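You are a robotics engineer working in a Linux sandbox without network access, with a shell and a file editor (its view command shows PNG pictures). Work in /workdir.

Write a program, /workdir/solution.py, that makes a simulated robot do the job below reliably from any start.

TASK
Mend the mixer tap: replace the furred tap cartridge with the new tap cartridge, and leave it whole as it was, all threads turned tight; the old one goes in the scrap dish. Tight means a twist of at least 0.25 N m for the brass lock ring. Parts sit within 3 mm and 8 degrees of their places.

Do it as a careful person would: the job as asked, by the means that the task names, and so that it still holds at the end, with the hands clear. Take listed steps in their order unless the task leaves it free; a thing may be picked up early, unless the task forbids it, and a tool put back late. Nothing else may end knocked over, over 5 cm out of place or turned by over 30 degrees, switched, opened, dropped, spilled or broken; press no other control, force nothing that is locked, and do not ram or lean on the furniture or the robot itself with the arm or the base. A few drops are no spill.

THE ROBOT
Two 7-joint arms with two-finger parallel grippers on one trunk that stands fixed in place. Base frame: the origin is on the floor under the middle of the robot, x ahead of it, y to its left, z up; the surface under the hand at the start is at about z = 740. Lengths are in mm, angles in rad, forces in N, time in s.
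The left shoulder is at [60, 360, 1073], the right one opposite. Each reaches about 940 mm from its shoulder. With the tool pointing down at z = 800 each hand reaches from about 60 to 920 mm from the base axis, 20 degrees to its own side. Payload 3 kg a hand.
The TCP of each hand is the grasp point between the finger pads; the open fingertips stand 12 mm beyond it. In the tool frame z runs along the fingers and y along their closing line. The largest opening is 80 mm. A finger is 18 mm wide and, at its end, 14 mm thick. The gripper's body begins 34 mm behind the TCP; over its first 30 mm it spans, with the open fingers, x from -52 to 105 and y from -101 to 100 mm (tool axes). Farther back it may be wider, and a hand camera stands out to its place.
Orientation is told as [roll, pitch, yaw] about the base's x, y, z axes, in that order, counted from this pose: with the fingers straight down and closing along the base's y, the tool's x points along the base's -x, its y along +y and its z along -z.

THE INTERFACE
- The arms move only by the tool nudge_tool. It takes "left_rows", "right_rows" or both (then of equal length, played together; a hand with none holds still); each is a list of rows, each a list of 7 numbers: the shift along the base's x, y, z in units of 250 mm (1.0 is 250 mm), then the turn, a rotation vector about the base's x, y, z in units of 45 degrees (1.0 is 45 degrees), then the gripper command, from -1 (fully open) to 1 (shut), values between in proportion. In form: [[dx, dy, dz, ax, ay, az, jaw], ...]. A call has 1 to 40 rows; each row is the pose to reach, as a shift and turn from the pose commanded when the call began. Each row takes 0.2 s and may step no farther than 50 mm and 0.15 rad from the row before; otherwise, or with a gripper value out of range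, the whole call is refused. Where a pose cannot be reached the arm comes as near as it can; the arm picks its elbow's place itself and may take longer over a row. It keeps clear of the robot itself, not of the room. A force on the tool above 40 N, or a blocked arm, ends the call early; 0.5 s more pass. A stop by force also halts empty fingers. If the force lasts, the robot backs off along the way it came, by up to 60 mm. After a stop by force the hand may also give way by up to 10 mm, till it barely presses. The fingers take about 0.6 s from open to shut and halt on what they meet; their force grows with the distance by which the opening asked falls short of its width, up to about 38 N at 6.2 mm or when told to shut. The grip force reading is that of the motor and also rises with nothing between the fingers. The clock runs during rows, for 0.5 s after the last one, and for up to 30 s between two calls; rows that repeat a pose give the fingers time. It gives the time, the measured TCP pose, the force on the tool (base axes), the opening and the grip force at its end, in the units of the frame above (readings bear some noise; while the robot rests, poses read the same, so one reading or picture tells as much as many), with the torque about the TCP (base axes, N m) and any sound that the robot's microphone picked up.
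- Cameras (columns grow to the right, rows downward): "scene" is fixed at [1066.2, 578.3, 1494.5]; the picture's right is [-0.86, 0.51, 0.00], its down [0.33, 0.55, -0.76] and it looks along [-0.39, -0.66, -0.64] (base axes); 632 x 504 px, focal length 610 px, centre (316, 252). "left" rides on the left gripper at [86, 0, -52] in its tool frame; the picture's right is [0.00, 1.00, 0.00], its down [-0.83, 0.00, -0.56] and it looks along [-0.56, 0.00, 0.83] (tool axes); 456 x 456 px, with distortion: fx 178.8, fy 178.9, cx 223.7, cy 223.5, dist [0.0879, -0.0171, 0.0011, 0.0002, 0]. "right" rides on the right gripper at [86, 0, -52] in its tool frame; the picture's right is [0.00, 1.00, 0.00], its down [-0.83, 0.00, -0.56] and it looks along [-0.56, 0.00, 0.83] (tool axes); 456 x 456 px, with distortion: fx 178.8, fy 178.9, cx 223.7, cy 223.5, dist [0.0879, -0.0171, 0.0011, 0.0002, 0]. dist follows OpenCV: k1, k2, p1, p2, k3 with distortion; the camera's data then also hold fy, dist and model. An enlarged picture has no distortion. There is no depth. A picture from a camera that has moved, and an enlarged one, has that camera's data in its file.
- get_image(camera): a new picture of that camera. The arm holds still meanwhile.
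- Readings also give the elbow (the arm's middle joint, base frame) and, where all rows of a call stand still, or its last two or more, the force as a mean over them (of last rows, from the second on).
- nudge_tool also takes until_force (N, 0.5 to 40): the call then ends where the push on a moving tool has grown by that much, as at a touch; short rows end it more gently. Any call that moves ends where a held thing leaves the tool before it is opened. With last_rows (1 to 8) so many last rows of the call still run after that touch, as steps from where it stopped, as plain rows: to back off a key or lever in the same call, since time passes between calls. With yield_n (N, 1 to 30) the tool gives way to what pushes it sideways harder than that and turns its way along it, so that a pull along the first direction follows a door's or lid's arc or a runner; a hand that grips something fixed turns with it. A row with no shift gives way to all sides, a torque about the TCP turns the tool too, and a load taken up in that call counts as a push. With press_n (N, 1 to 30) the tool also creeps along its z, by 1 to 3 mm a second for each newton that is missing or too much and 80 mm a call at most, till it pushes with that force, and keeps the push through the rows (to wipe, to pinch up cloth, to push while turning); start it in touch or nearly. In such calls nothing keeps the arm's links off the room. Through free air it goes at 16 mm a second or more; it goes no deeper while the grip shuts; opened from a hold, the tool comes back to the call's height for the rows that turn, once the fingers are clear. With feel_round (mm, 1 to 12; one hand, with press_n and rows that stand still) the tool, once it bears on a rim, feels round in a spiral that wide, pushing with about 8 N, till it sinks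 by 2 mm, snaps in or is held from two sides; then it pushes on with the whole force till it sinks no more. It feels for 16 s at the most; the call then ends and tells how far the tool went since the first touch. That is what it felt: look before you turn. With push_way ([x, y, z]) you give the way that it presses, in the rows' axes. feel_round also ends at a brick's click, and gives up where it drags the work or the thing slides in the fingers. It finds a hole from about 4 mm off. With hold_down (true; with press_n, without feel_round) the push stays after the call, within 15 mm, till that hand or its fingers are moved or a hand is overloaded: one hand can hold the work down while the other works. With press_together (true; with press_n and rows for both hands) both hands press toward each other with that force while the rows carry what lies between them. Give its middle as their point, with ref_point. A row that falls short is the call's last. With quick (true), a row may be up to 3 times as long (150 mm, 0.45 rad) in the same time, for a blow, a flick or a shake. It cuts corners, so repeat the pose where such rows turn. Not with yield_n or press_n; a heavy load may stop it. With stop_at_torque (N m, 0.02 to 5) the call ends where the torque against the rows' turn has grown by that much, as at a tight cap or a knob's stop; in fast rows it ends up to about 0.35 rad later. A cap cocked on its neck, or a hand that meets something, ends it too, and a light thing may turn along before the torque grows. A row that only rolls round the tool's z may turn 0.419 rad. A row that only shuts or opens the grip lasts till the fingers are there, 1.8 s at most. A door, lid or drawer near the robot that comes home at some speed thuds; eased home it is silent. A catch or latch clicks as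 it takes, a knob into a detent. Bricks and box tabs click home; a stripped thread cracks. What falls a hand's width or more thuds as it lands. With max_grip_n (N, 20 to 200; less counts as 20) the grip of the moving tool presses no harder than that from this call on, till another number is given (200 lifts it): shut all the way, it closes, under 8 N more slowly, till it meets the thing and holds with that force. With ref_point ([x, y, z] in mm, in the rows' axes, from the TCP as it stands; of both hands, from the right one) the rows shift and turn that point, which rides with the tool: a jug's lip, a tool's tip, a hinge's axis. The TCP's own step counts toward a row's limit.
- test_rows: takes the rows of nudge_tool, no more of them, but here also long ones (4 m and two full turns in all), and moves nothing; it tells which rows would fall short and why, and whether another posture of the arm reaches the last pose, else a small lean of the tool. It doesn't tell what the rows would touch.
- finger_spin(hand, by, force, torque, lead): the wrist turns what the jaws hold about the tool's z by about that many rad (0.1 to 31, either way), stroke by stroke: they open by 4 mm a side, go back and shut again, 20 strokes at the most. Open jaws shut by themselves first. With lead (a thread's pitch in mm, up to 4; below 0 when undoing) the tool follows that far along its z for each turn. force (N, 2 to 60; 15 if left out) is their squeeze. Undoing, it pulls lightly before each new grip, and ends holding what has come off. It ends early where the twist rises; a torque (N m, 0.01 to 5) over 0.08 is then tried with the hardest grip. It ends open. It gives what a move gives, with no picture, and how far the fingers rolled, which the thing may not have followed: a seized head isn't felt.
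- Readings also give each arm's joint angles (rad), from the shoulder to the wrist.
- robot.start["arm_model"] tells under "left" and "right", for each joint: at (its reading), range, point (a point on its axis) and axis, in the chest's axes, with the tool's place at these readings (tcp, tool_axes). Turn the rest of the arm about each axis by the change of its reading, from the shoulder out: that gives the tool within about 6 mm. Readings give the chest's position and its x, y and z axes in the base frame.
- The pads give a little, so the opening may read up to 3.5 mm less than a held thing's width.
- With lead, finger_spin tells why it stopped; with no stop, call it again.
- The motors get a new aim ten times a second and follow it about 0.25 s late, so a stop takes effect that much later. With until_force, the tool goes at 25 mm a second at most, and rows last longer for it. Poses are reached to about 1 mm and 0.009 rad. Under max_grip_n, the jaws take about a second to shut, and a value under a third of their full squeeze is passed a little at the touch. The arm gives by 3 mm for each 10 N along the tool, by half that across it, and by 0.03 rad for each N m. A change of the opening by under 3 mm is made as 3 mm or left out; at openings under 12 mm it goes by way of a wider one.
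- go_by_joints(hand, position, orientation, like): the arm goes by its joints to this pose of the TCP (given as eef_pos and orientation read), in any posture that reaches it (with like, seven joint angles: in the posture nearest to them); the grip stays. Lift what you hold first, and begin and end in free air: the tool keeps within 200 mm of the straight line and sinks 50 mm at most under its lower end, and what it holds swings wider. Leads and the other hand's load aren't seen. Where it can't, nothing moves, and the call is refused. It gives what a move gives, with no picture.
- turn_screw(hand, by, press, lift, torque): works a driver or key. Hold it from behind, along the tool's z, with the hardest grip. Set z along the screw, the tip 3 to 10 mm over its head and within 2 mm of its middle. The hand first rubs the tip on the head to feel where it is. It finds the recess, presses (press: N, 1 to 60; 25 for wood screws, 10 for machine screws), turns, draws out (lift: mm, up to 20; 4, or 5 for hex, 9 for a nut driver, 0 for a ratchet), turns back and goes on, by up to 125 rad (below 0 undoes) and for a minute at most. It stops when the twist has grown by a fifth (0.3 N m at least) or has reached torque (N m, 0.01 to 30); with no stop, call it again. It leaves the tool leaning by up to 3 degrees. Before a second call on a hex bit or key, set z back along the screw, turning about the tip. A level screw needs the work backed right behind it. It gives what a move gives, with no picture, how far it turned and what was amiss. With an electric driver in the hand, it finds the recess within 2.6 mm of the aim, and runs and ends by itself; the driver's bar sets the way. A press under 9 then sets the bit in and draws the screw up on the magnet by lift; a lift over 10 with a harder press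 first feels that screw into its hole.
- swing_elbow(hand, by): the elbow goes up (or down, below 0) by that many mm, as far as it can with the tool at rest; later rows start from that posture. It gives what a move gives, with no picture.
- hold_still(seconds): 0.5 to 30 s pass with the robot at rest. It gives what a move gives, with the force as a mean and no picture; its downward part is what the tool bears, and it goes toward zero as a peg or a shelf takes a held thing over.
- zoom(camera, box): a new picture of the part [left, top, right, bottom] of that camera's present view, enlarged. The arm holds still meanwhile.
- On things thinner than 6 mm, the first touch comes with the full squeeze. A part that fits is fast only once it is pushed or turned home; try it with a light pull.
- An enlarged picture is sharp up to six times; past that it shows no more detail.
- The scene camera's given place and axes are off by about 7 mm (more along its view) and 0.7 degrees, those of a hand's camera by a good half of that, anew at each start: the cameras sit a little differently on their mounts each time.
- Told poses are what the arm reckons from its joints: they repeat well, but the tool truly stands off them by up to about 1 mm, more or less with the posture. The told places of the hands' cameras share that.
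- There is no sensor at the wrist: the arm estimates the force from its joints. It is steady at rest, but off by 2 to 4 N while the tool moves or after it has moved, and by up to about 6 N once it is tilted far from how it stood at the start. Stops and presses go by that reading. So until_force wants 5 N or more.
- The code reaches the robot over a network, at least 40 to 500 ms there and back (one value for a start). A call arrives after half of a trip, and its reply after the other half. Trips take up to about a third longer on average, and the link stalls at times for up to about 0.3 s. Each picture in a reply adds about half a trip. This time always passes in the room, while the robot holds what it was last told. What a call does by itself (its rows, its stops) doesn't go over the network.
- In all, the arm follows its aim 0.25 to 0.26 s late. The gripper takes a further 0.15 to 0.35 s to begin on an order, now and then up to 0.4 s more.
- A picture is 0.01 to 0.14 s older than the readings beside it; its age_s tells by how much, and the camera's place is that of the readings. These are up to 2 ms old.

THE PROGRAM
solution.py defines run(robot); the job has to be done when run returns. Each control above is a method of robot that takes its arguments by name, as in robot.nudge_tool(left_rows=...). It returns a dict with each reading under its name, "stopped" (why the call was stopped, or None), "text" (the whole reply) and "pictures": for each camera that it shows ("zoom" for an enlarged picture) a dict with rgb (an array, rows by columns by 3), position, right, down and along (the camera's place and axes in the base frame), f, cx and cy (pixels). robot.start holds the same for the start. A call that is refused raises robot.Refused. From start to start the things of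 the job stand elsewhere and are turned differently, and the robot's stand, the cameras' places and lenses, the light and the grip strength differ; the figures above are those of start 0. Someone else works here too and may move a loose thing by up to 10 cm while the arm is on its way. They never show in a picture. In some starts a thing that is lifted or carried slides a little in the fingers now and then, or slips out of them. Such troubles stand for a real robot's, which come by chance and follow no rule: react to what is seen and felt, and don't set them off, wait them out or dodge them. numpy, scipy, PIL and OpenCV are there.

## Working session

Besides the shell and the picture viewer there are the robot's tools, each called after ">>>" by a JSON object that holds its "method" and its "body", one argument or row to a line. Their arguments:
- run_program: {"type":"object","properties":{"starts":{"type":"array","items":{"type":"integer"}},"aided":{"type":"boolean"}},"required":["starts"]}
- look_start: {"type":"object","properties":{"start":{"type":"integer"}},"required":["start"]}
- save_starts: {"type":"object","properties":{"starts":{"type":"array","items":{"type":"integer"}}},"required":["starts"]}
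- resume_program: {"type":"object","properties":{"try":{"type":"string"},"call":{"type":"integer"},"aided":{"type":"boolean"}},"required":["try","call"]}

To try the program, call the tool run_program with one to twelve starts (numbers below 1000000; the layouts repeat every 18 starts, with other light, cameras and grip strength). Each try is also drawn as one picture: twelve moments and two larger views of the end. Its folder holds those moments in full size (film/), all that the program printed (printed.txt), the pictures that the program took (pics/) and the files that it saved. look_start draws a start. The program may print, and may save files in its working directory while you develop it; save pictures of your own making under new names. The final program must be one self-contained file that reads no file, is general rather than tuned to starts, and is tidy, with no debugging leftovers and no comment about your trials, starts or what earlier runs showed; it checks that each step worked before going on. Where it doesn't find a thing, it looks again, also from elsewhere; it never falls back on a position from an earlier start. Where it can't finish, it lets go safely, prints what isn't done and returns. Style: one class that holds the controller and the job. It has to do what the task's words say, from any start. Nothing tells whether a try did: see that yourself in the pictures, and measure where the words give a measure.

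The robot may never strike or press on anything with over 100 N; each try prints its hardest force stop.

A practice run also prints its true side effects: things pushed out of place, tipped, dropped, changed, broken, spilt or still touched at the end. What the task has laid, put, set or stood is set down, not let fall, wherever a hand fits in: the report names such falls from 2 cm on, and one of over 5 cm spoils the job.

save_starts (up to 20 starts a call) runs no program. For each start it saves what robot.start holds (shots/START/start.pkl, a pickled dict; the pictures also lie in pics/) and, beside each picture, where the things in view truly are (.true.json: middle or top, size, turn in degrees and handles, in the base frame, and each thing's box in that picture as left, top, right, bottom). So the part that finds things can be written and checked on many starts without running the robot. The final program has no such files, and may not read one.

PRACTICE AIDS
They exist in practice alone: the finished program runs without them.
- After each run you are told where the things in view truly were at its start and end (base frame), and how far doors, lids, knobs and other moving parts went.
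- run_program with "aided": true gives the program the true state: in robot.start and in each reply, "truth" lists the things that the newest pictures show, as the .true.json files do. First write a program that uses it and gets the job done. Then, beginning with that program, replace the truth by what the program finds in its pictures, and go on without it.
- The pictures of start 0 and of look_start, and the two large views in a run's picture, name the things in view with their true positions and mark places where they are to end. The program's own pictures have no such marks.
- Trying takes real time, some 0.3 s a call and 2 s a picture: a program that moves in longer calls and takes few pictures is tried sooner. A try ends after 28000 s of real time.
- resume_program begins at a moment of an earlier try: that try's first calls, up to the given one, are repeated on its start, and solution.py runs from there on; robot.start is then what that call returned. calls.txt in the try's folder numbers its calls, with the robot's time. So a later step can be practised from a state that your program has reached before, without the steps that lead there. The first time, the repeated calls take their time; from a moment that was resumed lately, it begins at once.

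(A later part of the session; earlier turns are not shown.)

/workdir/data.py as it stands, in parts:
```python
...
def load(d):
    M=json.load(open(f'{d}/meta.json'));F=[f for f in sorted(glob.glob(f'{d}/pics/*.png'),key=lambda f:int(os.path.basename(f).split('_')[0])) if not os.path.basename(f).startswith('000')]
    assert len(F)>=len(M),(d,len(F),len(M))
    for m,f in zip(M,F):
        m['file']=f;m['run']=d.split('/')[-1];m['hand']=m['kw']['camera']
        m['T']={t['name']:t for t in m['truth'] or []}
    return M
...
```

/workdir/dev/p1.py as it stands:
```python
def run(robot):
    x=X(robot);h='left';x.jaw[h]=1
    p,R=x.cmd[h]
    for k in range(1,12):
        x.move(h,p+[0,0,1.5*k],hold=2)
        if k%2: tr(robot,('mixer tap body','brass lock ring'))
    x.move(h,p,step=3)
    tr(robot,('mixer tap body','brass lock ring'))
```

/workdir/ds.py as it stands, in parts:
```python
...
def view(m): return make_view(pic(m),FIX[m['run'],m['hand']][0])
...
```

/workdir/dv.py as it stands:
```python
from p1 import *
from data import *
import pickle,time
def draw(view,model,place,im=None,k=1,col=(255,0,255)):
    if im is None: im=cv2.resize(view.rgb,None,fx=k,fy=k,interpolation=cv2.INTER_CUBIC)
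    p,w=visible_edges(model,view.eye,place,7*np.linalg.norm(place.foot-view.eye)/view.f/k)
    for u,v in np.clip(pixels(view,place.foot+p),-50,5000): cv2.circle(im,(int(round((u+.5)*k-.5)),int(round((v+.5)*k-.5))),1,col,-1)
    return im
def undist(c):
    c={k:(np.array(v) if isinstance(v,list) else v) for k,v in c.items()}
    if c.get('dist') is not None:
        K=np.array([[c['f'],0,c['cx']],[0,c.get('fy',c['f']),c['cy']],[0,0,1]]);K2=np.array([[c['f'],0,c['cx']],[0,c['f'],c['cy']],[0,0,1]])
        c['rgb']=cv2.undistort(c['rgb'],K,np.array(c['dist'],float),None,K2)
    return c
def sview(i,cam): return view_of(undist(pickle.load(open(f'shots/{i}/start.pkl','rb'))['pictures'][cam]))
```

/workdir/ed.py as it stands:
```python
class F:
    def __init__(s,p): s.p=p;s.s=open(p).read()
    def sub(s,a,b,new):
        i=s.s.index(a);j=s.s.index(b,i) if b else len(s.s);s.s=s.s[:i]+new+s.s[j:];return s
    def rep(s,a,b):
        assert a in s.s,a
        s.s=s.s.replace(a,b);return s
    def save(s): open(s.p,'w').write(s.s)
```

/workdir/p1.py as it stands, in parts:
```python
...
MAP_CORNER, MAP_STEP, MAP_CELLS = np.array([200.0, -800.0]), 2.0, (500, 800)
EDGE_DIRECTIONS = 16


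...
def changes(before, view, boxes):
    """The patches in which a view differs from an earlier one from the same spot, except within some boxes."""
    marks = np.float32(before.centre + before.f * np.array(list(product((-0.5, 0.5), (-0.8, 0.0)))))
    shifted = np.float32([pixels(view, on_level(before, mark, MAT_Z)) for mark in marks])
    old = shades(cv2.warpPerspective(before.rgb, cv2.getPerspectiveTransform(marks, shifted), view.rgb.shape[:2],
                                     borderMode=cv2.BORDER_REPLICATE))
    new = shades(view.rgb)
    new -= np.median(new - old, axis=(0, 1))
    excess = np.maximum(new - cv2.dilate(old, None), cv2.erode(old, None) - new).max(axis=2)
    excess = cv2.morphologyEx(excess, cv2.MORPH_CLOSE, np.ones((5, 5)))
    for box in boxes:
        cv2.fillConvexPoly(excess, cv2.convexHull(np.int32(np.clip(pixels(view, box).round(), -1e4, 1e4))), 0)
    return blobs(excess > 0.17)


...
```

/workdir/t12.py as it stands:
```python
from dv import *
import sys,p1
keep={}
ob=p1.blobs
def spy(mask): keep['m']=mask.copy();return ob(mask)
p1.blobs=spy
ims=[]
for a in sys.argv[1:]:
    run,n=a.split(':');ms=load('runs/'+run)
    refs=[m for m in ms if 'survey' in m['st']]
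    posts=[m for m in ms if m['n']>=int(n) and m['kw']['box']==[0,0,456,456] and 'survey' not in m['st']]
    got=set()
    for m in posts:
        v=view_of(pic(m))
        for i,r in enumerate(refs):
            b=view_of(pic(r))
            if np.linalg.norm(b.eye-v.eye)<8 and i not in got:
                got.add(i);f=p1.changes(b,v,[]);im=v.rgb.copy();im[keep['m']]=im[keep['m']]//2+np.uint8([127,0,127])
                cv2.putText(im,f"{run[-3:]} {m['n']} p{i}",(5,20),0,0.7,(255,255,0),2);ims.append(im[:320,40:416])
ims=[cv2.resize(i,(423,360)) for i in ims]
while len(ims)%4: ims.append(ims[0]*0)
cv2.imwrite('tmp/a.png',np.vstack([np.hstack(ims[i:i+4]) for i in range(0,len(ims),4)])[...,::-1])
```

View /workdir/tmp/a.png

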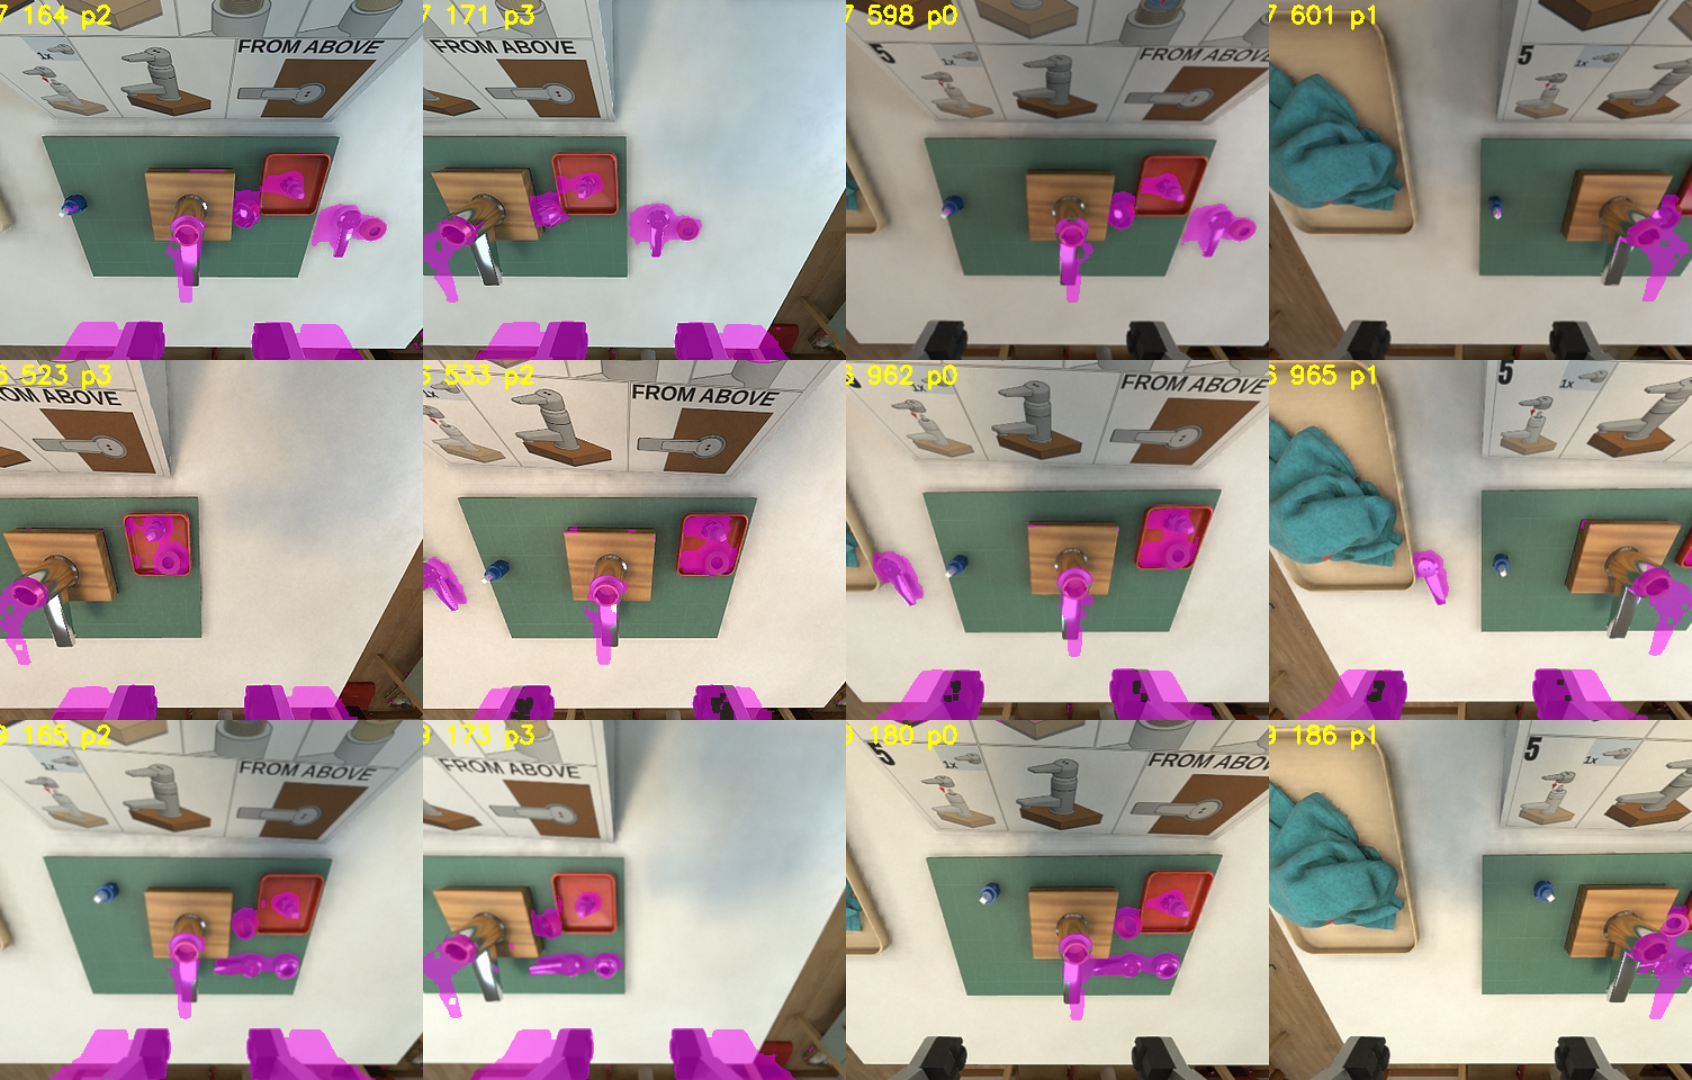

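```bash
cd /workdir && python3 - <<'EOF'
from ed import F
f=F('p1.py')
f.sub('    excess = np.maximum(new - cv2.dilate(old, None)','    for box in boxes:\n        cv2.fillConvexPoly(excess','''    change = new - np.clip(new, cv2.erode(old, None), cv2.dilate(old, None))
    excess = np.max([np.ptp(change, axis=2), change.max(axis=2), -SHADOW_WEIGHT * change.min(axis=2)], axis=0)
    excess = cv2.morphologyEx(excess, cv2.MORPH_CLOSE, np.ones((5, 5)))
    excess[int(view.centre[1] + FINGERTIP_SLOPE * view.f):] = 0
''')
f.rep('EDGE_DIRECTIONS = 16\n','EDGE_DIRECTIONS, SHADOW_WEIGHT, FINGERTIP_SLOPE = 16, 0.33, 0.28\n')
f.save()
EOF
python3 t12.py 029_start237:160 029_start236:520 029_start235:580 029_start238:790; python3 - <<'EOF'
import json
ms=json.load(open('/workdir/runs/029_start237/meta.json'))
print([t for m in ms for t in m['truth'] or [] if t['name']=='mixer tap body'][0])
EOF
```

```text
{'name': 'mixer tap body', 'centre': [752.0, -60.0, 813.0], 'size': [140.0, 175.0, 123.0], 'yaw': 90.0, 'tilt': 0, 'foot_top_z': [752.0, 875.0]}
```

View /workdir/tmp/a.png

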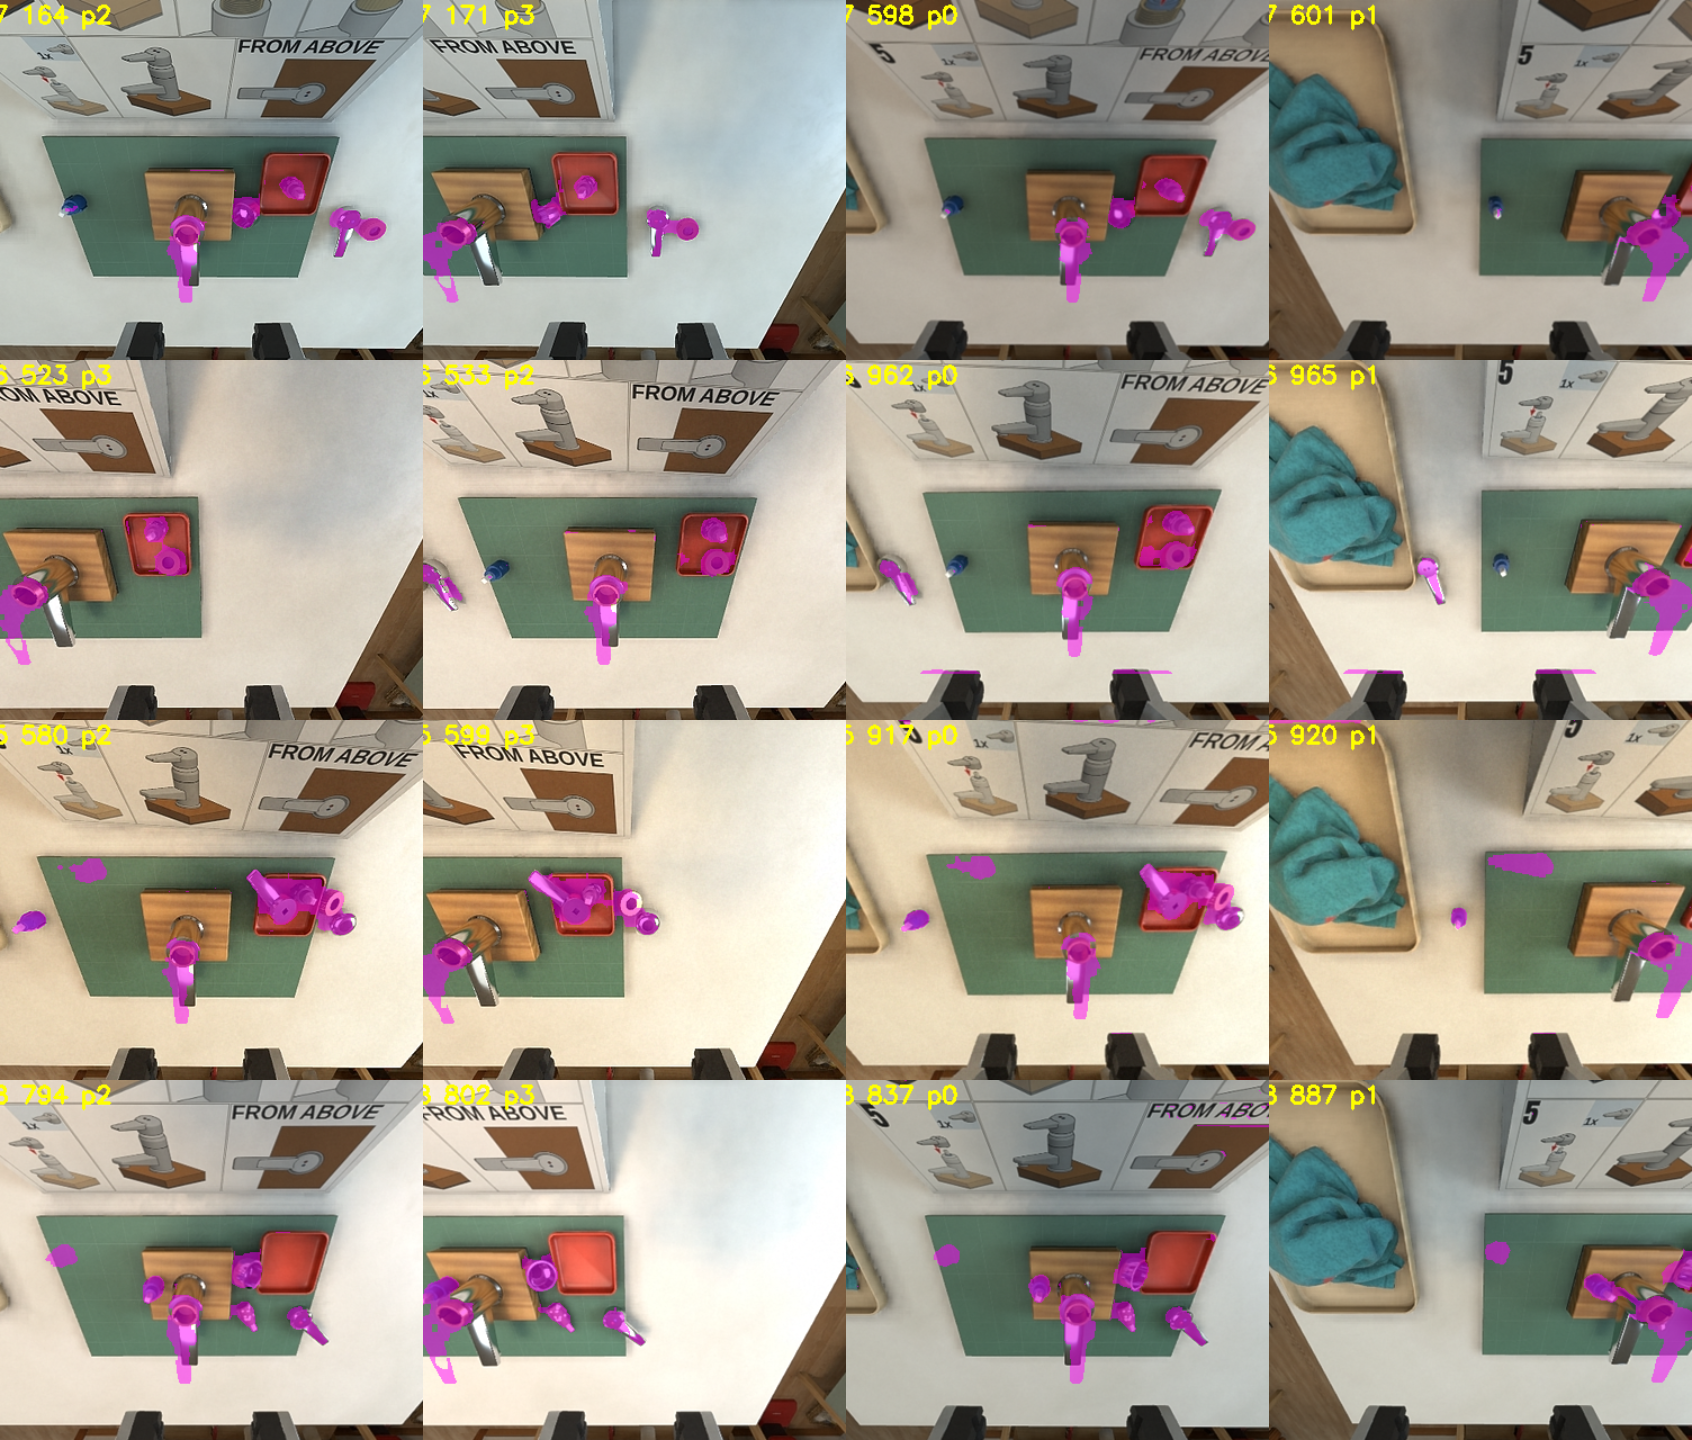

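```bash
cd /workdir && ls && wc -l p1.py p2.py dev.py lab.py && cat p1.py
```

```text
__pycache__
acc.py
aided.py
arm.py
cal.py
cal2.py
core.py
data.py
dev
dev.py
ds.py
dv.py
ed.py
fix.pkl
keep_024.py
lab.py
lib.py
lv.sh
mk.sh
mklab.sh
mont.py
off.py
off2.py
ov.py
p1.py
p1_v1.py
p1_v2.py
p2.py
p2_v1.py
p2_v2.py
pics
pl.py
prm.py
runs
shapes.py
shots
solution.py
start0
t1.py
t10.py
t11.py
t12.py
t13.py
t14.py
t2.py
t3.py
t4.py
t5.py
t6.py
t7.py
t8.py
t9.py
tb.py
tl.py
tl2.py
tmp
ts.py
tv.py
v1.py
vis.py
  389 p1.py
  914 p2.py
   82 dev.py
   54 lab.py
 1439 total
"""Mends a mixer tap: strips it, swaps the cartridge and builds it up again. Lengths in mm, angles in rad."""
from collections import namedtuple
from itertools import product

import cv2
import numpy as np
from scipy.ndimage import map_coordinates
from scipy.optimize import least_squares, minimize
from scipy.spatial.transform import Rotation

HANDS = ("left", "right")
UP = np.array([0.0, 0.0, 1.0])
TOOL_DOWN = Rotation.from_matrix(np.diag([-1.0, 1.0, -1.0]))
TABLE_Z, MAT_Z, CARRY_Z, HIGH_Z = 740.0, 752.0, 965.0, 1080.0
MEETING_POINT = np.array([520.0, 0.0, 1180.0])
ATTEMPTS = 6

# Where a thing is: the middle of its foot and its attitude.
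Place = namedtuple("Place", "foot turn")
# A picture without distortion: the camera's place, its axes as columns, focal length and centre.
View = namedtuple("View", "rgb eye axes f centre")
# How a thing looks. outside, bore: (height, radius) profiles of a turned body; rims: its sharp circles as
# (height, radius[, y]); boxes: (x from, x to, y from, y to, z from, z to); lines: further edges as runs of points.
Shape = namedtuple("Shape", "outside bore rims boxes lines", defaults=((),) * 5)
# How a part is handled. seat: the height of its foot on the tap; hold: of the grip over that foot.
Part = namedtuple("Part", "seat height hold width opening")
# How a thing is looked for: its colour if that is its own, its middle and radius, the yaw after which it looks
# the same again, the least score of its edges, and the attitudes (turns about z, x, y) that a fall may leave it in.
Looks = namedtuple("Looks", "colour middle radius period score tumbles", defaults=[()])


def rounded_rim(half_x, half_y, corner, height):
    """The straight runs of a level rectangle with rounded corners."""
    return ([[(side * half_x, y, height) for y in (corner - half_y, half_y - corner)] for side in (-1, 1)]
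            + [[(x, side * half_y, height) for x in (corner - half_x, half_x - corner)] for side in (-1, 1)])


def on_leaflet(y, way):
    """The point of the leaflet, which leans back from its foot, that lies so far along it and up it."""
    return -way * np.sin(LEAFLET_LEAN), y, way * np.cos(LEAFLET_LEAN)


LEAFLET_HALF, LEAFLET_LENGTH, LEAFLET_LEAN = 210.0, 306.0, np.pi / 6
# Its side edges and the printed frames of its lower half as (y, way up, y, way up).
LEAFLET_LINES = [(-210, 0, -210, 143), (210, 0, 210, 143), (-201, 143, 201, 143), (-101, 11, -101, 200),
                 (0, 143, 0, 200), (101, 143, 101, 200), (51, 11, 51, 143), (102, 16, 102, 121),
                 (191, 16, 191, 121), (102, 16, 191, 16), (102, 121, 191, 121)]
CARTRIDGE = Shape(outside=[(0, 12.4), (29.5, 12.4), (29.6, 8.8), (43.6, 8.8)],
                  rims=[(0, 12.4), (29.5, 12.4), (29.6, 8.8), (43.6, 8.6)],
                  boxes=[(-3.9, 3.9, -3.9, 3.9, 43.6, 60.6), (-2.8, 2.8, 12, 14.5, 3, 23.5),
                         (-2.8, 2.8, -14.5, -12, 3, 23.5)])
SHAPES = {
    "mat": Shape(boxes=[(-140, 140, -230, 230, 0, 12)]),
    "tray": Shape(lines=rounded_rim(150, 115, 30, 28) + rounded_rim(143, 108, 25, 28)),
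    "leaflet": Shape(lines=[[on_leaflet(*line[:2]), on_leaflet(*line[2:])] for line in LEAFLET_LINES]),
    "dish": Shape(lines=rounded_rim(50, 50, 10, 21) + rounded_rim(47, 47, 8, 22)),
    "tap": Shape(outside=[(30, 23.3), (110, 23.3)], boxes=[(-60, 60, -70, 70, 0, 30)]),
    "seat": Shape(outside=[(80, 23.3), (110.6, 23.3), (110.7, 17), (123, 17)],
                  bore=[(97, 13), (121.6, 13), (123, 14.1)],
                  rims=[(110.6, 23.2), (123, 17), (123, 14.1), (121.6, 13)]),
    "lever": Shape(outside=[(0, 21.1), (20.2, 21.1), (25, 16)],
                   rims=[(0, 21.1), (20.2, 21), (25, 16), (25.2, 2.5, 4), (25.2, 2.5, -4)],
                   lines=[[(20, side * 10.7, 24.5), (72, side * 8, 31)] for side in (-1, 1)]),
    "dome": Shape(outside=[(0, 23.5), (14, 23.4), (18, 23), (21, 22), (24, 20.4), (26, 17.2), (27.4, 13)],
                  bore=[(0, 21.5), (20, 21), (24.3, 17), (24.4, 10.4), (27.5, 10.4)],
                  rims=[(0, 23.5), (0, 21.5), (27.4, 10.4), (24.4, 10.4)]),
    "ring": Shape(outside=[(0, 20.3), (16, 20.3), (17, 19.5)], bore=[(0, 17), (13, 17), (13.1, 10.2), (17, 10.2)],
                  rims=[(0, 20.3), (0, 17), (17, 19.5), (17, 10.2)]),
    "old cartridge": CARTRIDGE,
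    "new cartridge": CARTRIDGE,
}
PARTS = {
    "lever": Part(894.0, 25.0, 13.5, 42.3, 60.0),
    "dome": Part(863.0, 27.0, 13.5, 46.9, 64.0),
    "ring": Part(865.0, 17.0, 13.5, 40.0, 56.0),
    "old cartridge": Part(849.0, 62.0, 44.0, 16.8, 42.0),
    "new cartridge": Part(849.0, 62.0, 44.0, 16.8, 42.0),
}
# The room that each thing takes up, as boxes.
BULK = {
    "mat": [(-140, 140, -230, 230, 0, 12)],
    "tray": [(-150, 150, -115, 115, 0, 30), (-125, 125, -102, 102, 0, 60), (-90, 90, -75, 75, 0, 118)],
    "leaflet": [(-193, on_leaflet(0, way - 17)[0], -LEAFLET_HALF, LEAFLET_HALF, 0, on_leaflet(0, way)[2])
                for way in np.linspace(17, LEAFLET_LENGTH, 18)],
    "dish": [(-51, -45, -51, 51, 0, 23), (45, 51, -51, 51, 0, 23), (-51, 51, -51, -45, 0, 23),
             (-51, 51, 45, 51, 0, 23)],
    "tap": [(-61, 61, -71, 71, 0, 31), (-27, 120, -27, 27, 0, 175)],
    "lever": [(-22, 22, -22, 22, 0, 26), (0, 76, -12, 12, 18, 32)],
    "dome": [(-24, 24, -24, 24, 0, 28)],
    "ring": [(-21, 21, -21, 21, 0, 17)],
    "old cartridge": [(-13, 13, -15, 15, 0, 62)],
    "new cartridge": [(-13, 13, -15, 15, 0, 62)],
}
TAP_TOP = [(-26, 26, -26, 26, 105, 172), (0, 80, -14, 14, 158, 177)]
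LYING = [(roll, 0, np.pi / 2) for roll in (-0.7, 0.0, 0.7)]
LOOKS = {
    "mat": Looks("green", (0, 0, 12), 270.0, np.pi, 0.17),
    "tray": Looks("teal", (0, 0, 60), 190.0, np.pi, 0.10),
    "dish": Looks("red", (0, 0, 12), 70.0, np.pi / 2, 0.13),
    "tap": Looks("wood", (0, 0, 30), 92.0, np.pi, 0.11),
    "lever": Looks(None, (19, 0, 17), 53.0, 2 * np.pi, 0.115,
                   [(0, np.pi, -0.08), (0, np.pi / 2, 0.18), (0, -np.pi / 2, 0.18)]),
    "dome": Looks(None, (0, 0, 14), 28.0, 0.0, 0.10, [(0, np.pi, 0), (0, 0, np.pi / 2)]),
    "ring": Looks(None, (0, 0, 9), 26.0, 0.0, 0.15, [(0, np.pi, 0), (0, 0, np.pi / 2)]),
    "old cartridge": Looks(None, (0, 0, 24), 36.0, np.pi, 0.105, LYING),
    "new cartridge": Looks("deep blue", (0, 0, 24), 36.0, np.pi, 0.105, LYING),
}
THREAD_PITCH, DOT_GAP, DOT_Z = 1.5, 8.0, 919.2
# Points on the gripper's body and on the wrist, in the tool's frame.
HAND_BODY = (list(product(np.linspace(-32, 32, 5), np.linspace(-101, 101, 15), [-31.0]))
             + list(product(np.linspace(-52, 105, 12), (-24, -8, 8, 24), [-31.0]))
             + list(product((-60, 0, 60), (-60, 0, 60), (-130, -180, -230))))
MAP_CORNER, MAP_STEP, MAP_CELLS = np.array([200.0, -800.0]), 2.0, (500, 800)
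EDGE_DIRECTIONS, SHADOW_WEIGHT, FINGERTIP_SLOPE = 16, 0.33, 0.28


# ---------------------------------------------------------------------- geometry

def spin(angle):
    """The turn about the vertical."""
    return Rotation.from_rotvec(UP * angle)


def wrap(angle, period=2 * np.pi):
    """The angle nearest to zero among those a whole number of periods away."""
    return (angle + period / 2) % period - period / 2


def yaw_of(turn):
    """The part of a turn that goes about the vertical."""
    _, _, z, w = turn.as_quat()
    return wrap(2 * np.arctan2(z, w))


def heading(vector):
    return np.arctan2(vector[1], vector[0])


def is_upright(place):
    return place.turn.apply(UP)[2] > 0.7


def unit(vector):
    return vector / np.linalg.norm(vector)


def local(points, place):
    """Points as seen from a place."""
    return place.turn.inv().apply(points - place.foot)


def corners(box, place):
    return place.foot + place.turn.apply(list(product(box[0:2], box[2:4], box[4:6])))


def cells(points):
    """The cells of a height map over which points lie."""
    index = np.round((points[..., :2] - MAP_CORNER) / MAP_STEP)
    return np.clip(index, 0, np.subtract(MAP_CELLS, 1)).astype(np.int32)


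def height_map(things, margin):
    """A map of how high these things, given by name and place, stand when widened by a margin."""
    heights = np.full(MAP_CELLS, TABLE_Z, np.float32)
    boxes = [corners(box, place) for name, place in things.items() for box in BULK[name]]
    for box in sorted(boxes, key=lambda box: box[:, 2].max()):
        cv2.fillConvexPoly(heights, cv2.convexHull(cells(box)[:, ::-1].copy()), box[:, 2].max())
    size = 2 * round(abs(margin) / MAP_STEP) + 1
    spread = cv2.dilate if margin > 0 else cv2.erode
    return spread(heights, cv2.getStructuringElement(cv2.MORPH_ELLIPSE, (size, size)))


def heights_at(skyline, points):
    index = cells(points)
    return skyline[index[..., 0], index[..., 1]]


def hand_fits(skyline, point, turn, opening):
    """Whether fingers, gripper body and wrist stay above a height map in this pose."""
    fingers = [(x, side * (opening / 2 + y), 12.0) for x, side, y in product((-9, 9), (-1, 1), (0, 14))]
    points = point + (turn * TOOL_DOWN).apply(fingers + HAND_BODY)
    return bool(np.all(points[:, 2] > heights_at(skyline, points)))


def is_inside(shape, points):
    x, y, z = np.moveaxis(points, -1, 0)
    inside = np.zeros(x.shape, bool)
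    if shape.outside:
        radius = np.hypot(x, y)
        inside = radius < np.interp(z, *np.transpose(shape.outside), left=0, right=0) - 0.2
        if shape.bore:
            inside &= radius > np.interp(z, *np.transpose(shape.bore), left=-1, right=-1) + 0.2
    for x0, x1, y0, y1, z0, z1 in shape.boxes:
        inside |= (x0 < x) & (x < x1) & (y0 < y) & (y < y1) & (z0 < z) & (z < z1)
    return inside


def edge_runs(shape, eye):
    """The edges and the silhouette of a shape as runs of points, for an eye in the shape's frame."""
    runs = [np.array(line, float) for line in shape.lines]
    angles = np.linspace(0, 2 * np.pi, 73)
    for height, radius, *offset in shape.rims:
        runs.append(np.c_[radius * np.cos(angles), radius * np.sin(angles) + sum(offset), np.full(73, height)])
    for x0, x1, y0, y1, z0, z1 in shape.boxes:
        corners = [(x0, y0), (x1, y0), (x1, y1), (x0, y1), (x0, y0)]
        runs += [np.array([(*one, z), (*other, z)]) for z in (z0, z1) for one, other in zip(corners, corners[1:])]
        runs += [np.array([(x, y, z0), (x, y, z1)]) for x, y in corners[:4]]
    for low, high in zip(shape.outside, shape.outside[1:]):
        heights, radii = np.array([low, high], float).T
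        cosine = (radii[0] + np.diff(radii) / np.diff(heights) * (eye[2] - heights[0])) / np.hypot(*eye[:2])
        if abs(cosine[0]) < 1:
            for angle in np.arctan2(eye[1], eye[0]) + np.array([-1, 1]) * np.arccos(cosine):
                runs.append(np.c_[radii * np.cos(angle), radii * np.sin(angle), heights])
    return runs


def visible_edges(model, eye, place, spacing):
    """Middles and spans of short edge pieces that an eye sees of a model, a list of (shape, height) at a place."""
    eye = local(eye, place)
    middles, spans = [], []
    for shape, height in model:
        for run in edge_runs(shape, eye - UP * height):
            length = np.r_[0, np.cumsum(np.linalg.norm(np.diff(run, axis=0), axis=1))]
            steps = np.linspace(0, length[-1], int(np.ceil(length[-1] / spacing)) + 1)
            points = np.transpose([np.interp(steps, length, column) for column in run.T]) + UP * height
            middles.append((points[1:] + points[:-1]) / 2)
            spans.append(np.diff(points, axis=0))
    middles, spans = np.concatenate(middles), np.concatenate(spans)
    sight = (eye - middles) / np.linalg.norm(eye - middles, axis=1, keepdims=True)
    rays = middles[:, None] + sight[:, None] * np.geomspace(0.8, 120, 40)[:, None]
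    hidden = np.any([is_inside(shape, rays - UP * height).any(axis=1) for shape, height in model], axis=0)
    return place.turn.apply(middles[~hidden]), place.turn.apply(spans[~hidden])


# ---------------------------------------------------------------------- pictures

def view_of(picture, mount_error=(0, 0, 0, 0, 0, 0)):
    """A picture with its camera's data, corrected by a shift and a turn in the camera's own axes."""
    axes = np.transpose([picture["right"], picture["down"], picture["along"]])
    return View(np.ascontiguousarray(picture["rgb"], np.uint8), picture["position"] + axes @ mount_error[:3],
                axes @ Rotation.from_rotvec(mount_error[3:]).as_matrix(), picture["f"],
                np.array([picture["cx"], picture["cy"]]))


def pixels(view, points):
    seen = (points - view.eye) @ view.axes
    return view.centre + view.f * seen[..., :2] / np.maximum(seen[..., 2:], 1.0)


def on_level(view, pixel, height):
    """The point at a height that a pixel shows."""
    ray = view.axes @ np.r_[(pixel - view.centre) / view.f, 1.0]
    return view.eye + ray * (height - view.eye[2]) / min(ray[2], -0.01)


def shades(rgb):
    """A picture smoothed and on a logarithmic scale, where light of another strength only adds a constant."""
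    return np.log(cv2.GaussianBlur(rgb.astype(np.float32), (0, 0), 1.0) + 8)


def blobs(mask):
    """Centres and areas in pixels of the patches of a mask, the largest first."""
    mask = cv2.morphologyEx(mask.astype(np.uint8), cv2.MORPH_OPEN, np.ones((3, 3)))
    found = []
    for contour in cv2.findContours(mask, cv2.RETR_EXTERNAL, cv2.CHAIN_APPROX_NONE)[0]:
        moments = cv2.moments(cv2.convexHull(contour))
        if moments["m00"] > 8:
            found.append((np.array([moments["m10"], moments["m01"]]) / moments["m00"], moments["m00"]))
    return sorted(found, key=lambda patch: -patch[1])


def patches(view, colour, level=0.0):
    """The patches of a colour; level asks for a deeper tint."""
    red, green, blue = np.moveaxis(shades(view.rgb), -1, 0)
    tint = {"red": np.minimum(red - green - 0.3, (red - green) / 2 - (green - blue)),
            "blue": np.minimum(blue - red - 0.3, blue - green - 0.1),
            "deep blue": np.minimum(blue - red - 0.55, blue - green - 0.28),
            "green": np.minimum(green - red - 0.15, green - blue + 0.1),
            "teal": np.minimum(green - red - 0.45, blue - red - 0.4),
            "wood": np.minimum(red - green - 0.15, green - blue - 0.3)}[colour]
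    return blobs(tint > level)


def changes(before, view, boxes):
    """The patches in which a view differs from an earlier one from the same spot, except within some boxes."""
    marks = np.float32(before.centre + before.f * np.array(list(product((-0.5, 0.5), (-0.8, 0.0)))))
    shifted = np.float32([pixels(view, on_level(before, mark, MAT_Z)) for mark in marks])
    old = shades(cv2.warpPerspective(before.rgb, cv2.getPerspectiveTransform(marks, shifted), view.rgb.shape[:2],
                                     borderMode=cv2.BORDER_REPLICATE))
    new = shades(view.rgb)
    new -= np.median(new - old, axis=(0, 1))
    change = new - np.clip(new, cv2.erode(old, None), cv2.dilate(old, None))
    excess = np.max([np.ptp(change, axis=2), change.max(axis=2), -SHADOW_WEIGHT * change.min(axis=2)], axis=0)
    excess = cv2.morphologyEx(excess, cv2.MORPH_CLOSE, np.ones((5, 5)))
    excess[int(view.centre[1] + FINGERTIP_SLOPE * view.f):] = 0
    for box in boxes:
        cv2.fillConvexPoly(excess, cv2.convexHull(np.int32(np.clip(pixels(view, box).round(), -1e4, 1e4))), 0)
    return blobs(excess > 0.17)


def lever_dots(view, height):
    """The pixels of the red and the blue dot on the lever's top, or None."""
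    best, least = None, 1.0
    for level in (0.0, 0.2, 0.4):
        for (red, red_area), (blue, blue_area) in product(patches(view, "red", level), patches(view, "blue", level)):
            gap = np.linalg.norm(on_level(view, red, height) - on_level(view, blue, height))
            size = np.sqrt(red_area * blue_area) / (0.24 * np.sum((red - blue) ** 2) + 1)
            misfit = np.abs(np.log([(gap / DOT_GAP) ** 2 + 1e-6, red_area / blue_area, size])).sum()
            if misfit < least:
                best, least = np.array([red, blue]), misfit
    return best


def edge_maps(view, blur):
    """For each direction, how clearly an edge with that normal passes through each pixel."""
    image = cv2.GaussianBlur(np.sqrt(view.rgb.astype(np.float32) + 10), (0, 0), 1.2)
    dx, dy = cv2.Sobel(image, -1, 1, 0), cv2.Sobel(image, -1, 0, 1)
    xx, xy, yy = (dx * dx).sum(axis=2), (dx * dy).sum(axis=2), (dy * dy).sum(axis=2)
    strength = np.sqrt(xx + yy)
    ridge = np.maximum(strength - cv2.GaussianBlur(strength, (0, 0), 2.5), 0)
    ridge /= ridge + 0.15 * strength + 0.6 * np.median(strength) + 0.02
    normal = np.arctan2(2 * xy, xx - yy) / 2
    return np.array([cv2.GaussianBlur(ridge * np.cos(normal - step * np.pi / EDGE_DIRECTIONS) ** 24, (0, 0), blur)
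                     for step in range(EDGE_DIRECTIONS)], np.float32)


def edge_score(view, maps, feet, middles, spans, strict=False):
    """How well edge pieces lie on a picture's edges, for each of several feet from which they are counted.

    The strict score is a geometric mean, which stays low unless the pieces are borne out all round."""
    at = pixels(view, feet[:, None] + middles)
    along = pixels(view, feet.mean(axis=0) + middles + spans) - pixels(view, feet.mean(axis=0) + middles)
    direction = np.round(np.arctan2(along[:, 0], -along[:, 1]) / np.pi * EDGE_DIRECTIONS) % EDGE_DIRECTIONS
    values = map_coordinates(maps, [np.broadcast_to(direction, at.shape[:-1]), at[..., 1], at[..., 0]], order=1)
    weights = np.linalg.norm(along, axis=1)
    weights /= weights.sum() + 1e-6
    return np.exp(np.log(values + 0.03) @ weights) - 0.03 if strict else values @ weights


def match(view, model, guesses, reach, free_yaw=True):
    """Slides a model, level and within a reach, from each guessed place onto a picture: the best (score, place)."""
    pixel = np.linalg.norm(guesses[0].foot - view.eye) / view.f
    step = max(reach / 18, 2.5 * pixel)
    coarse, fine = edge_maps(view, 0.6 * step / pixel), edge_maps(view, 1.0)
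    line = step * np.arange(-int(reach / step), int(reach / step) + 1)
    grid = np.array(list(product(line, line, [0.0])))
    starts = []
    for guess in guesses:
        edges = visible_edges(model, view.eye, guess, 12 * pixel)
        scores = edge_score(view, coarse, guess.foot + grid, *edges, strict=True)
        for _ in range(3):
            best = grid[scores.argmax()]
            starts.append((scores.max(), Place(guess.foot + best, guess.turn)))
            scores[np.linalg.norm(grid - best, axis=1) < 2.5 * step] = -1
    fits = [settle(view, fine, model, settle(view, coarse, model, start, step, free_yaw)[1], 1.5 * pixel, free_yaw)
            for _, start in sorted(starts, key=lambda start: -start[0])[:6]]
    return max(fits, key=lambda fit: fit[0])


def settle(view, maps, model, place, step, free_yaw):
    """Climbs from a place to the nearest one at which a model lies best on the edges: (strict score, place)."""
    middles, spans = visible_edges(model, view.eye, place, 6 * np.linalg.norm(place.foot - view.eye) / view.f)
    per_mm = free_yaw / np.linalg.norm(middles[:, :2], axis=1).mean()

    def score(change, strict=False):
        turn, foot = spin(change[2] * per_mm), place.foot + [[*change[:2], 0]]
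        return edge_score(view, maps, foot, turn.apply(middles), turn.apply(spans), strict)[0]

    best = minimize(lambda change: -score(change), np.zeros(3), method="Nelder-Mead",
                    options=dict(initial_simplex=np.eye(4, 3, -1) * step, xatol=step / 15, fatol=1.0)).x
    return score(best, strict=True), Place(place.foot + [*best[:2], 0], spin(best[2] * per_mm) * place.turn)


def fit_mount(pictures, dots, top):
    """The camera error and the tap's place that best explain the lever's dots in several pictures, and the misfit."""
    def misfits(values):
        error, middle, yaw = values[:6], values[6:9], values[9]
        points = middle + np.outer([-0.5, 0.5], spin(yaw).apply([0, DOT_GAP, 0]))
        rows = []
        for picture, seen in zip(pictures, dots):
            view = view_of(picture, error)
            red, blue = (pixels(view, points) - seen) * np.linalg.norm(middle - view.eye) / view.f
            rows += [(red + blue) / 0.3, (blue - red) / 0.05]
        return np.r_[np.ravel(rows), error / [4, 4, 6, 0.007, 0.007, 0.007], (middle[2] - DOT_Z) / 0.7]

    red, blue = (on_level(view_of(pictures[0]), dot, DOT_Z) for dot in dots[0])
    yaw = np.arctan2(red[0] - blue[0], blue[1] - red[1])
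    fit = least_squares(misfits, np.r_[np.zeros(6), top, yaw], x_scale="jac")
    return np.sqrt(np.mean(fit.fun ** 2)), fit.x[:6], Place(np.r_[fit.x[6:8], MAT_Z], spin(fit.x[9]))
```

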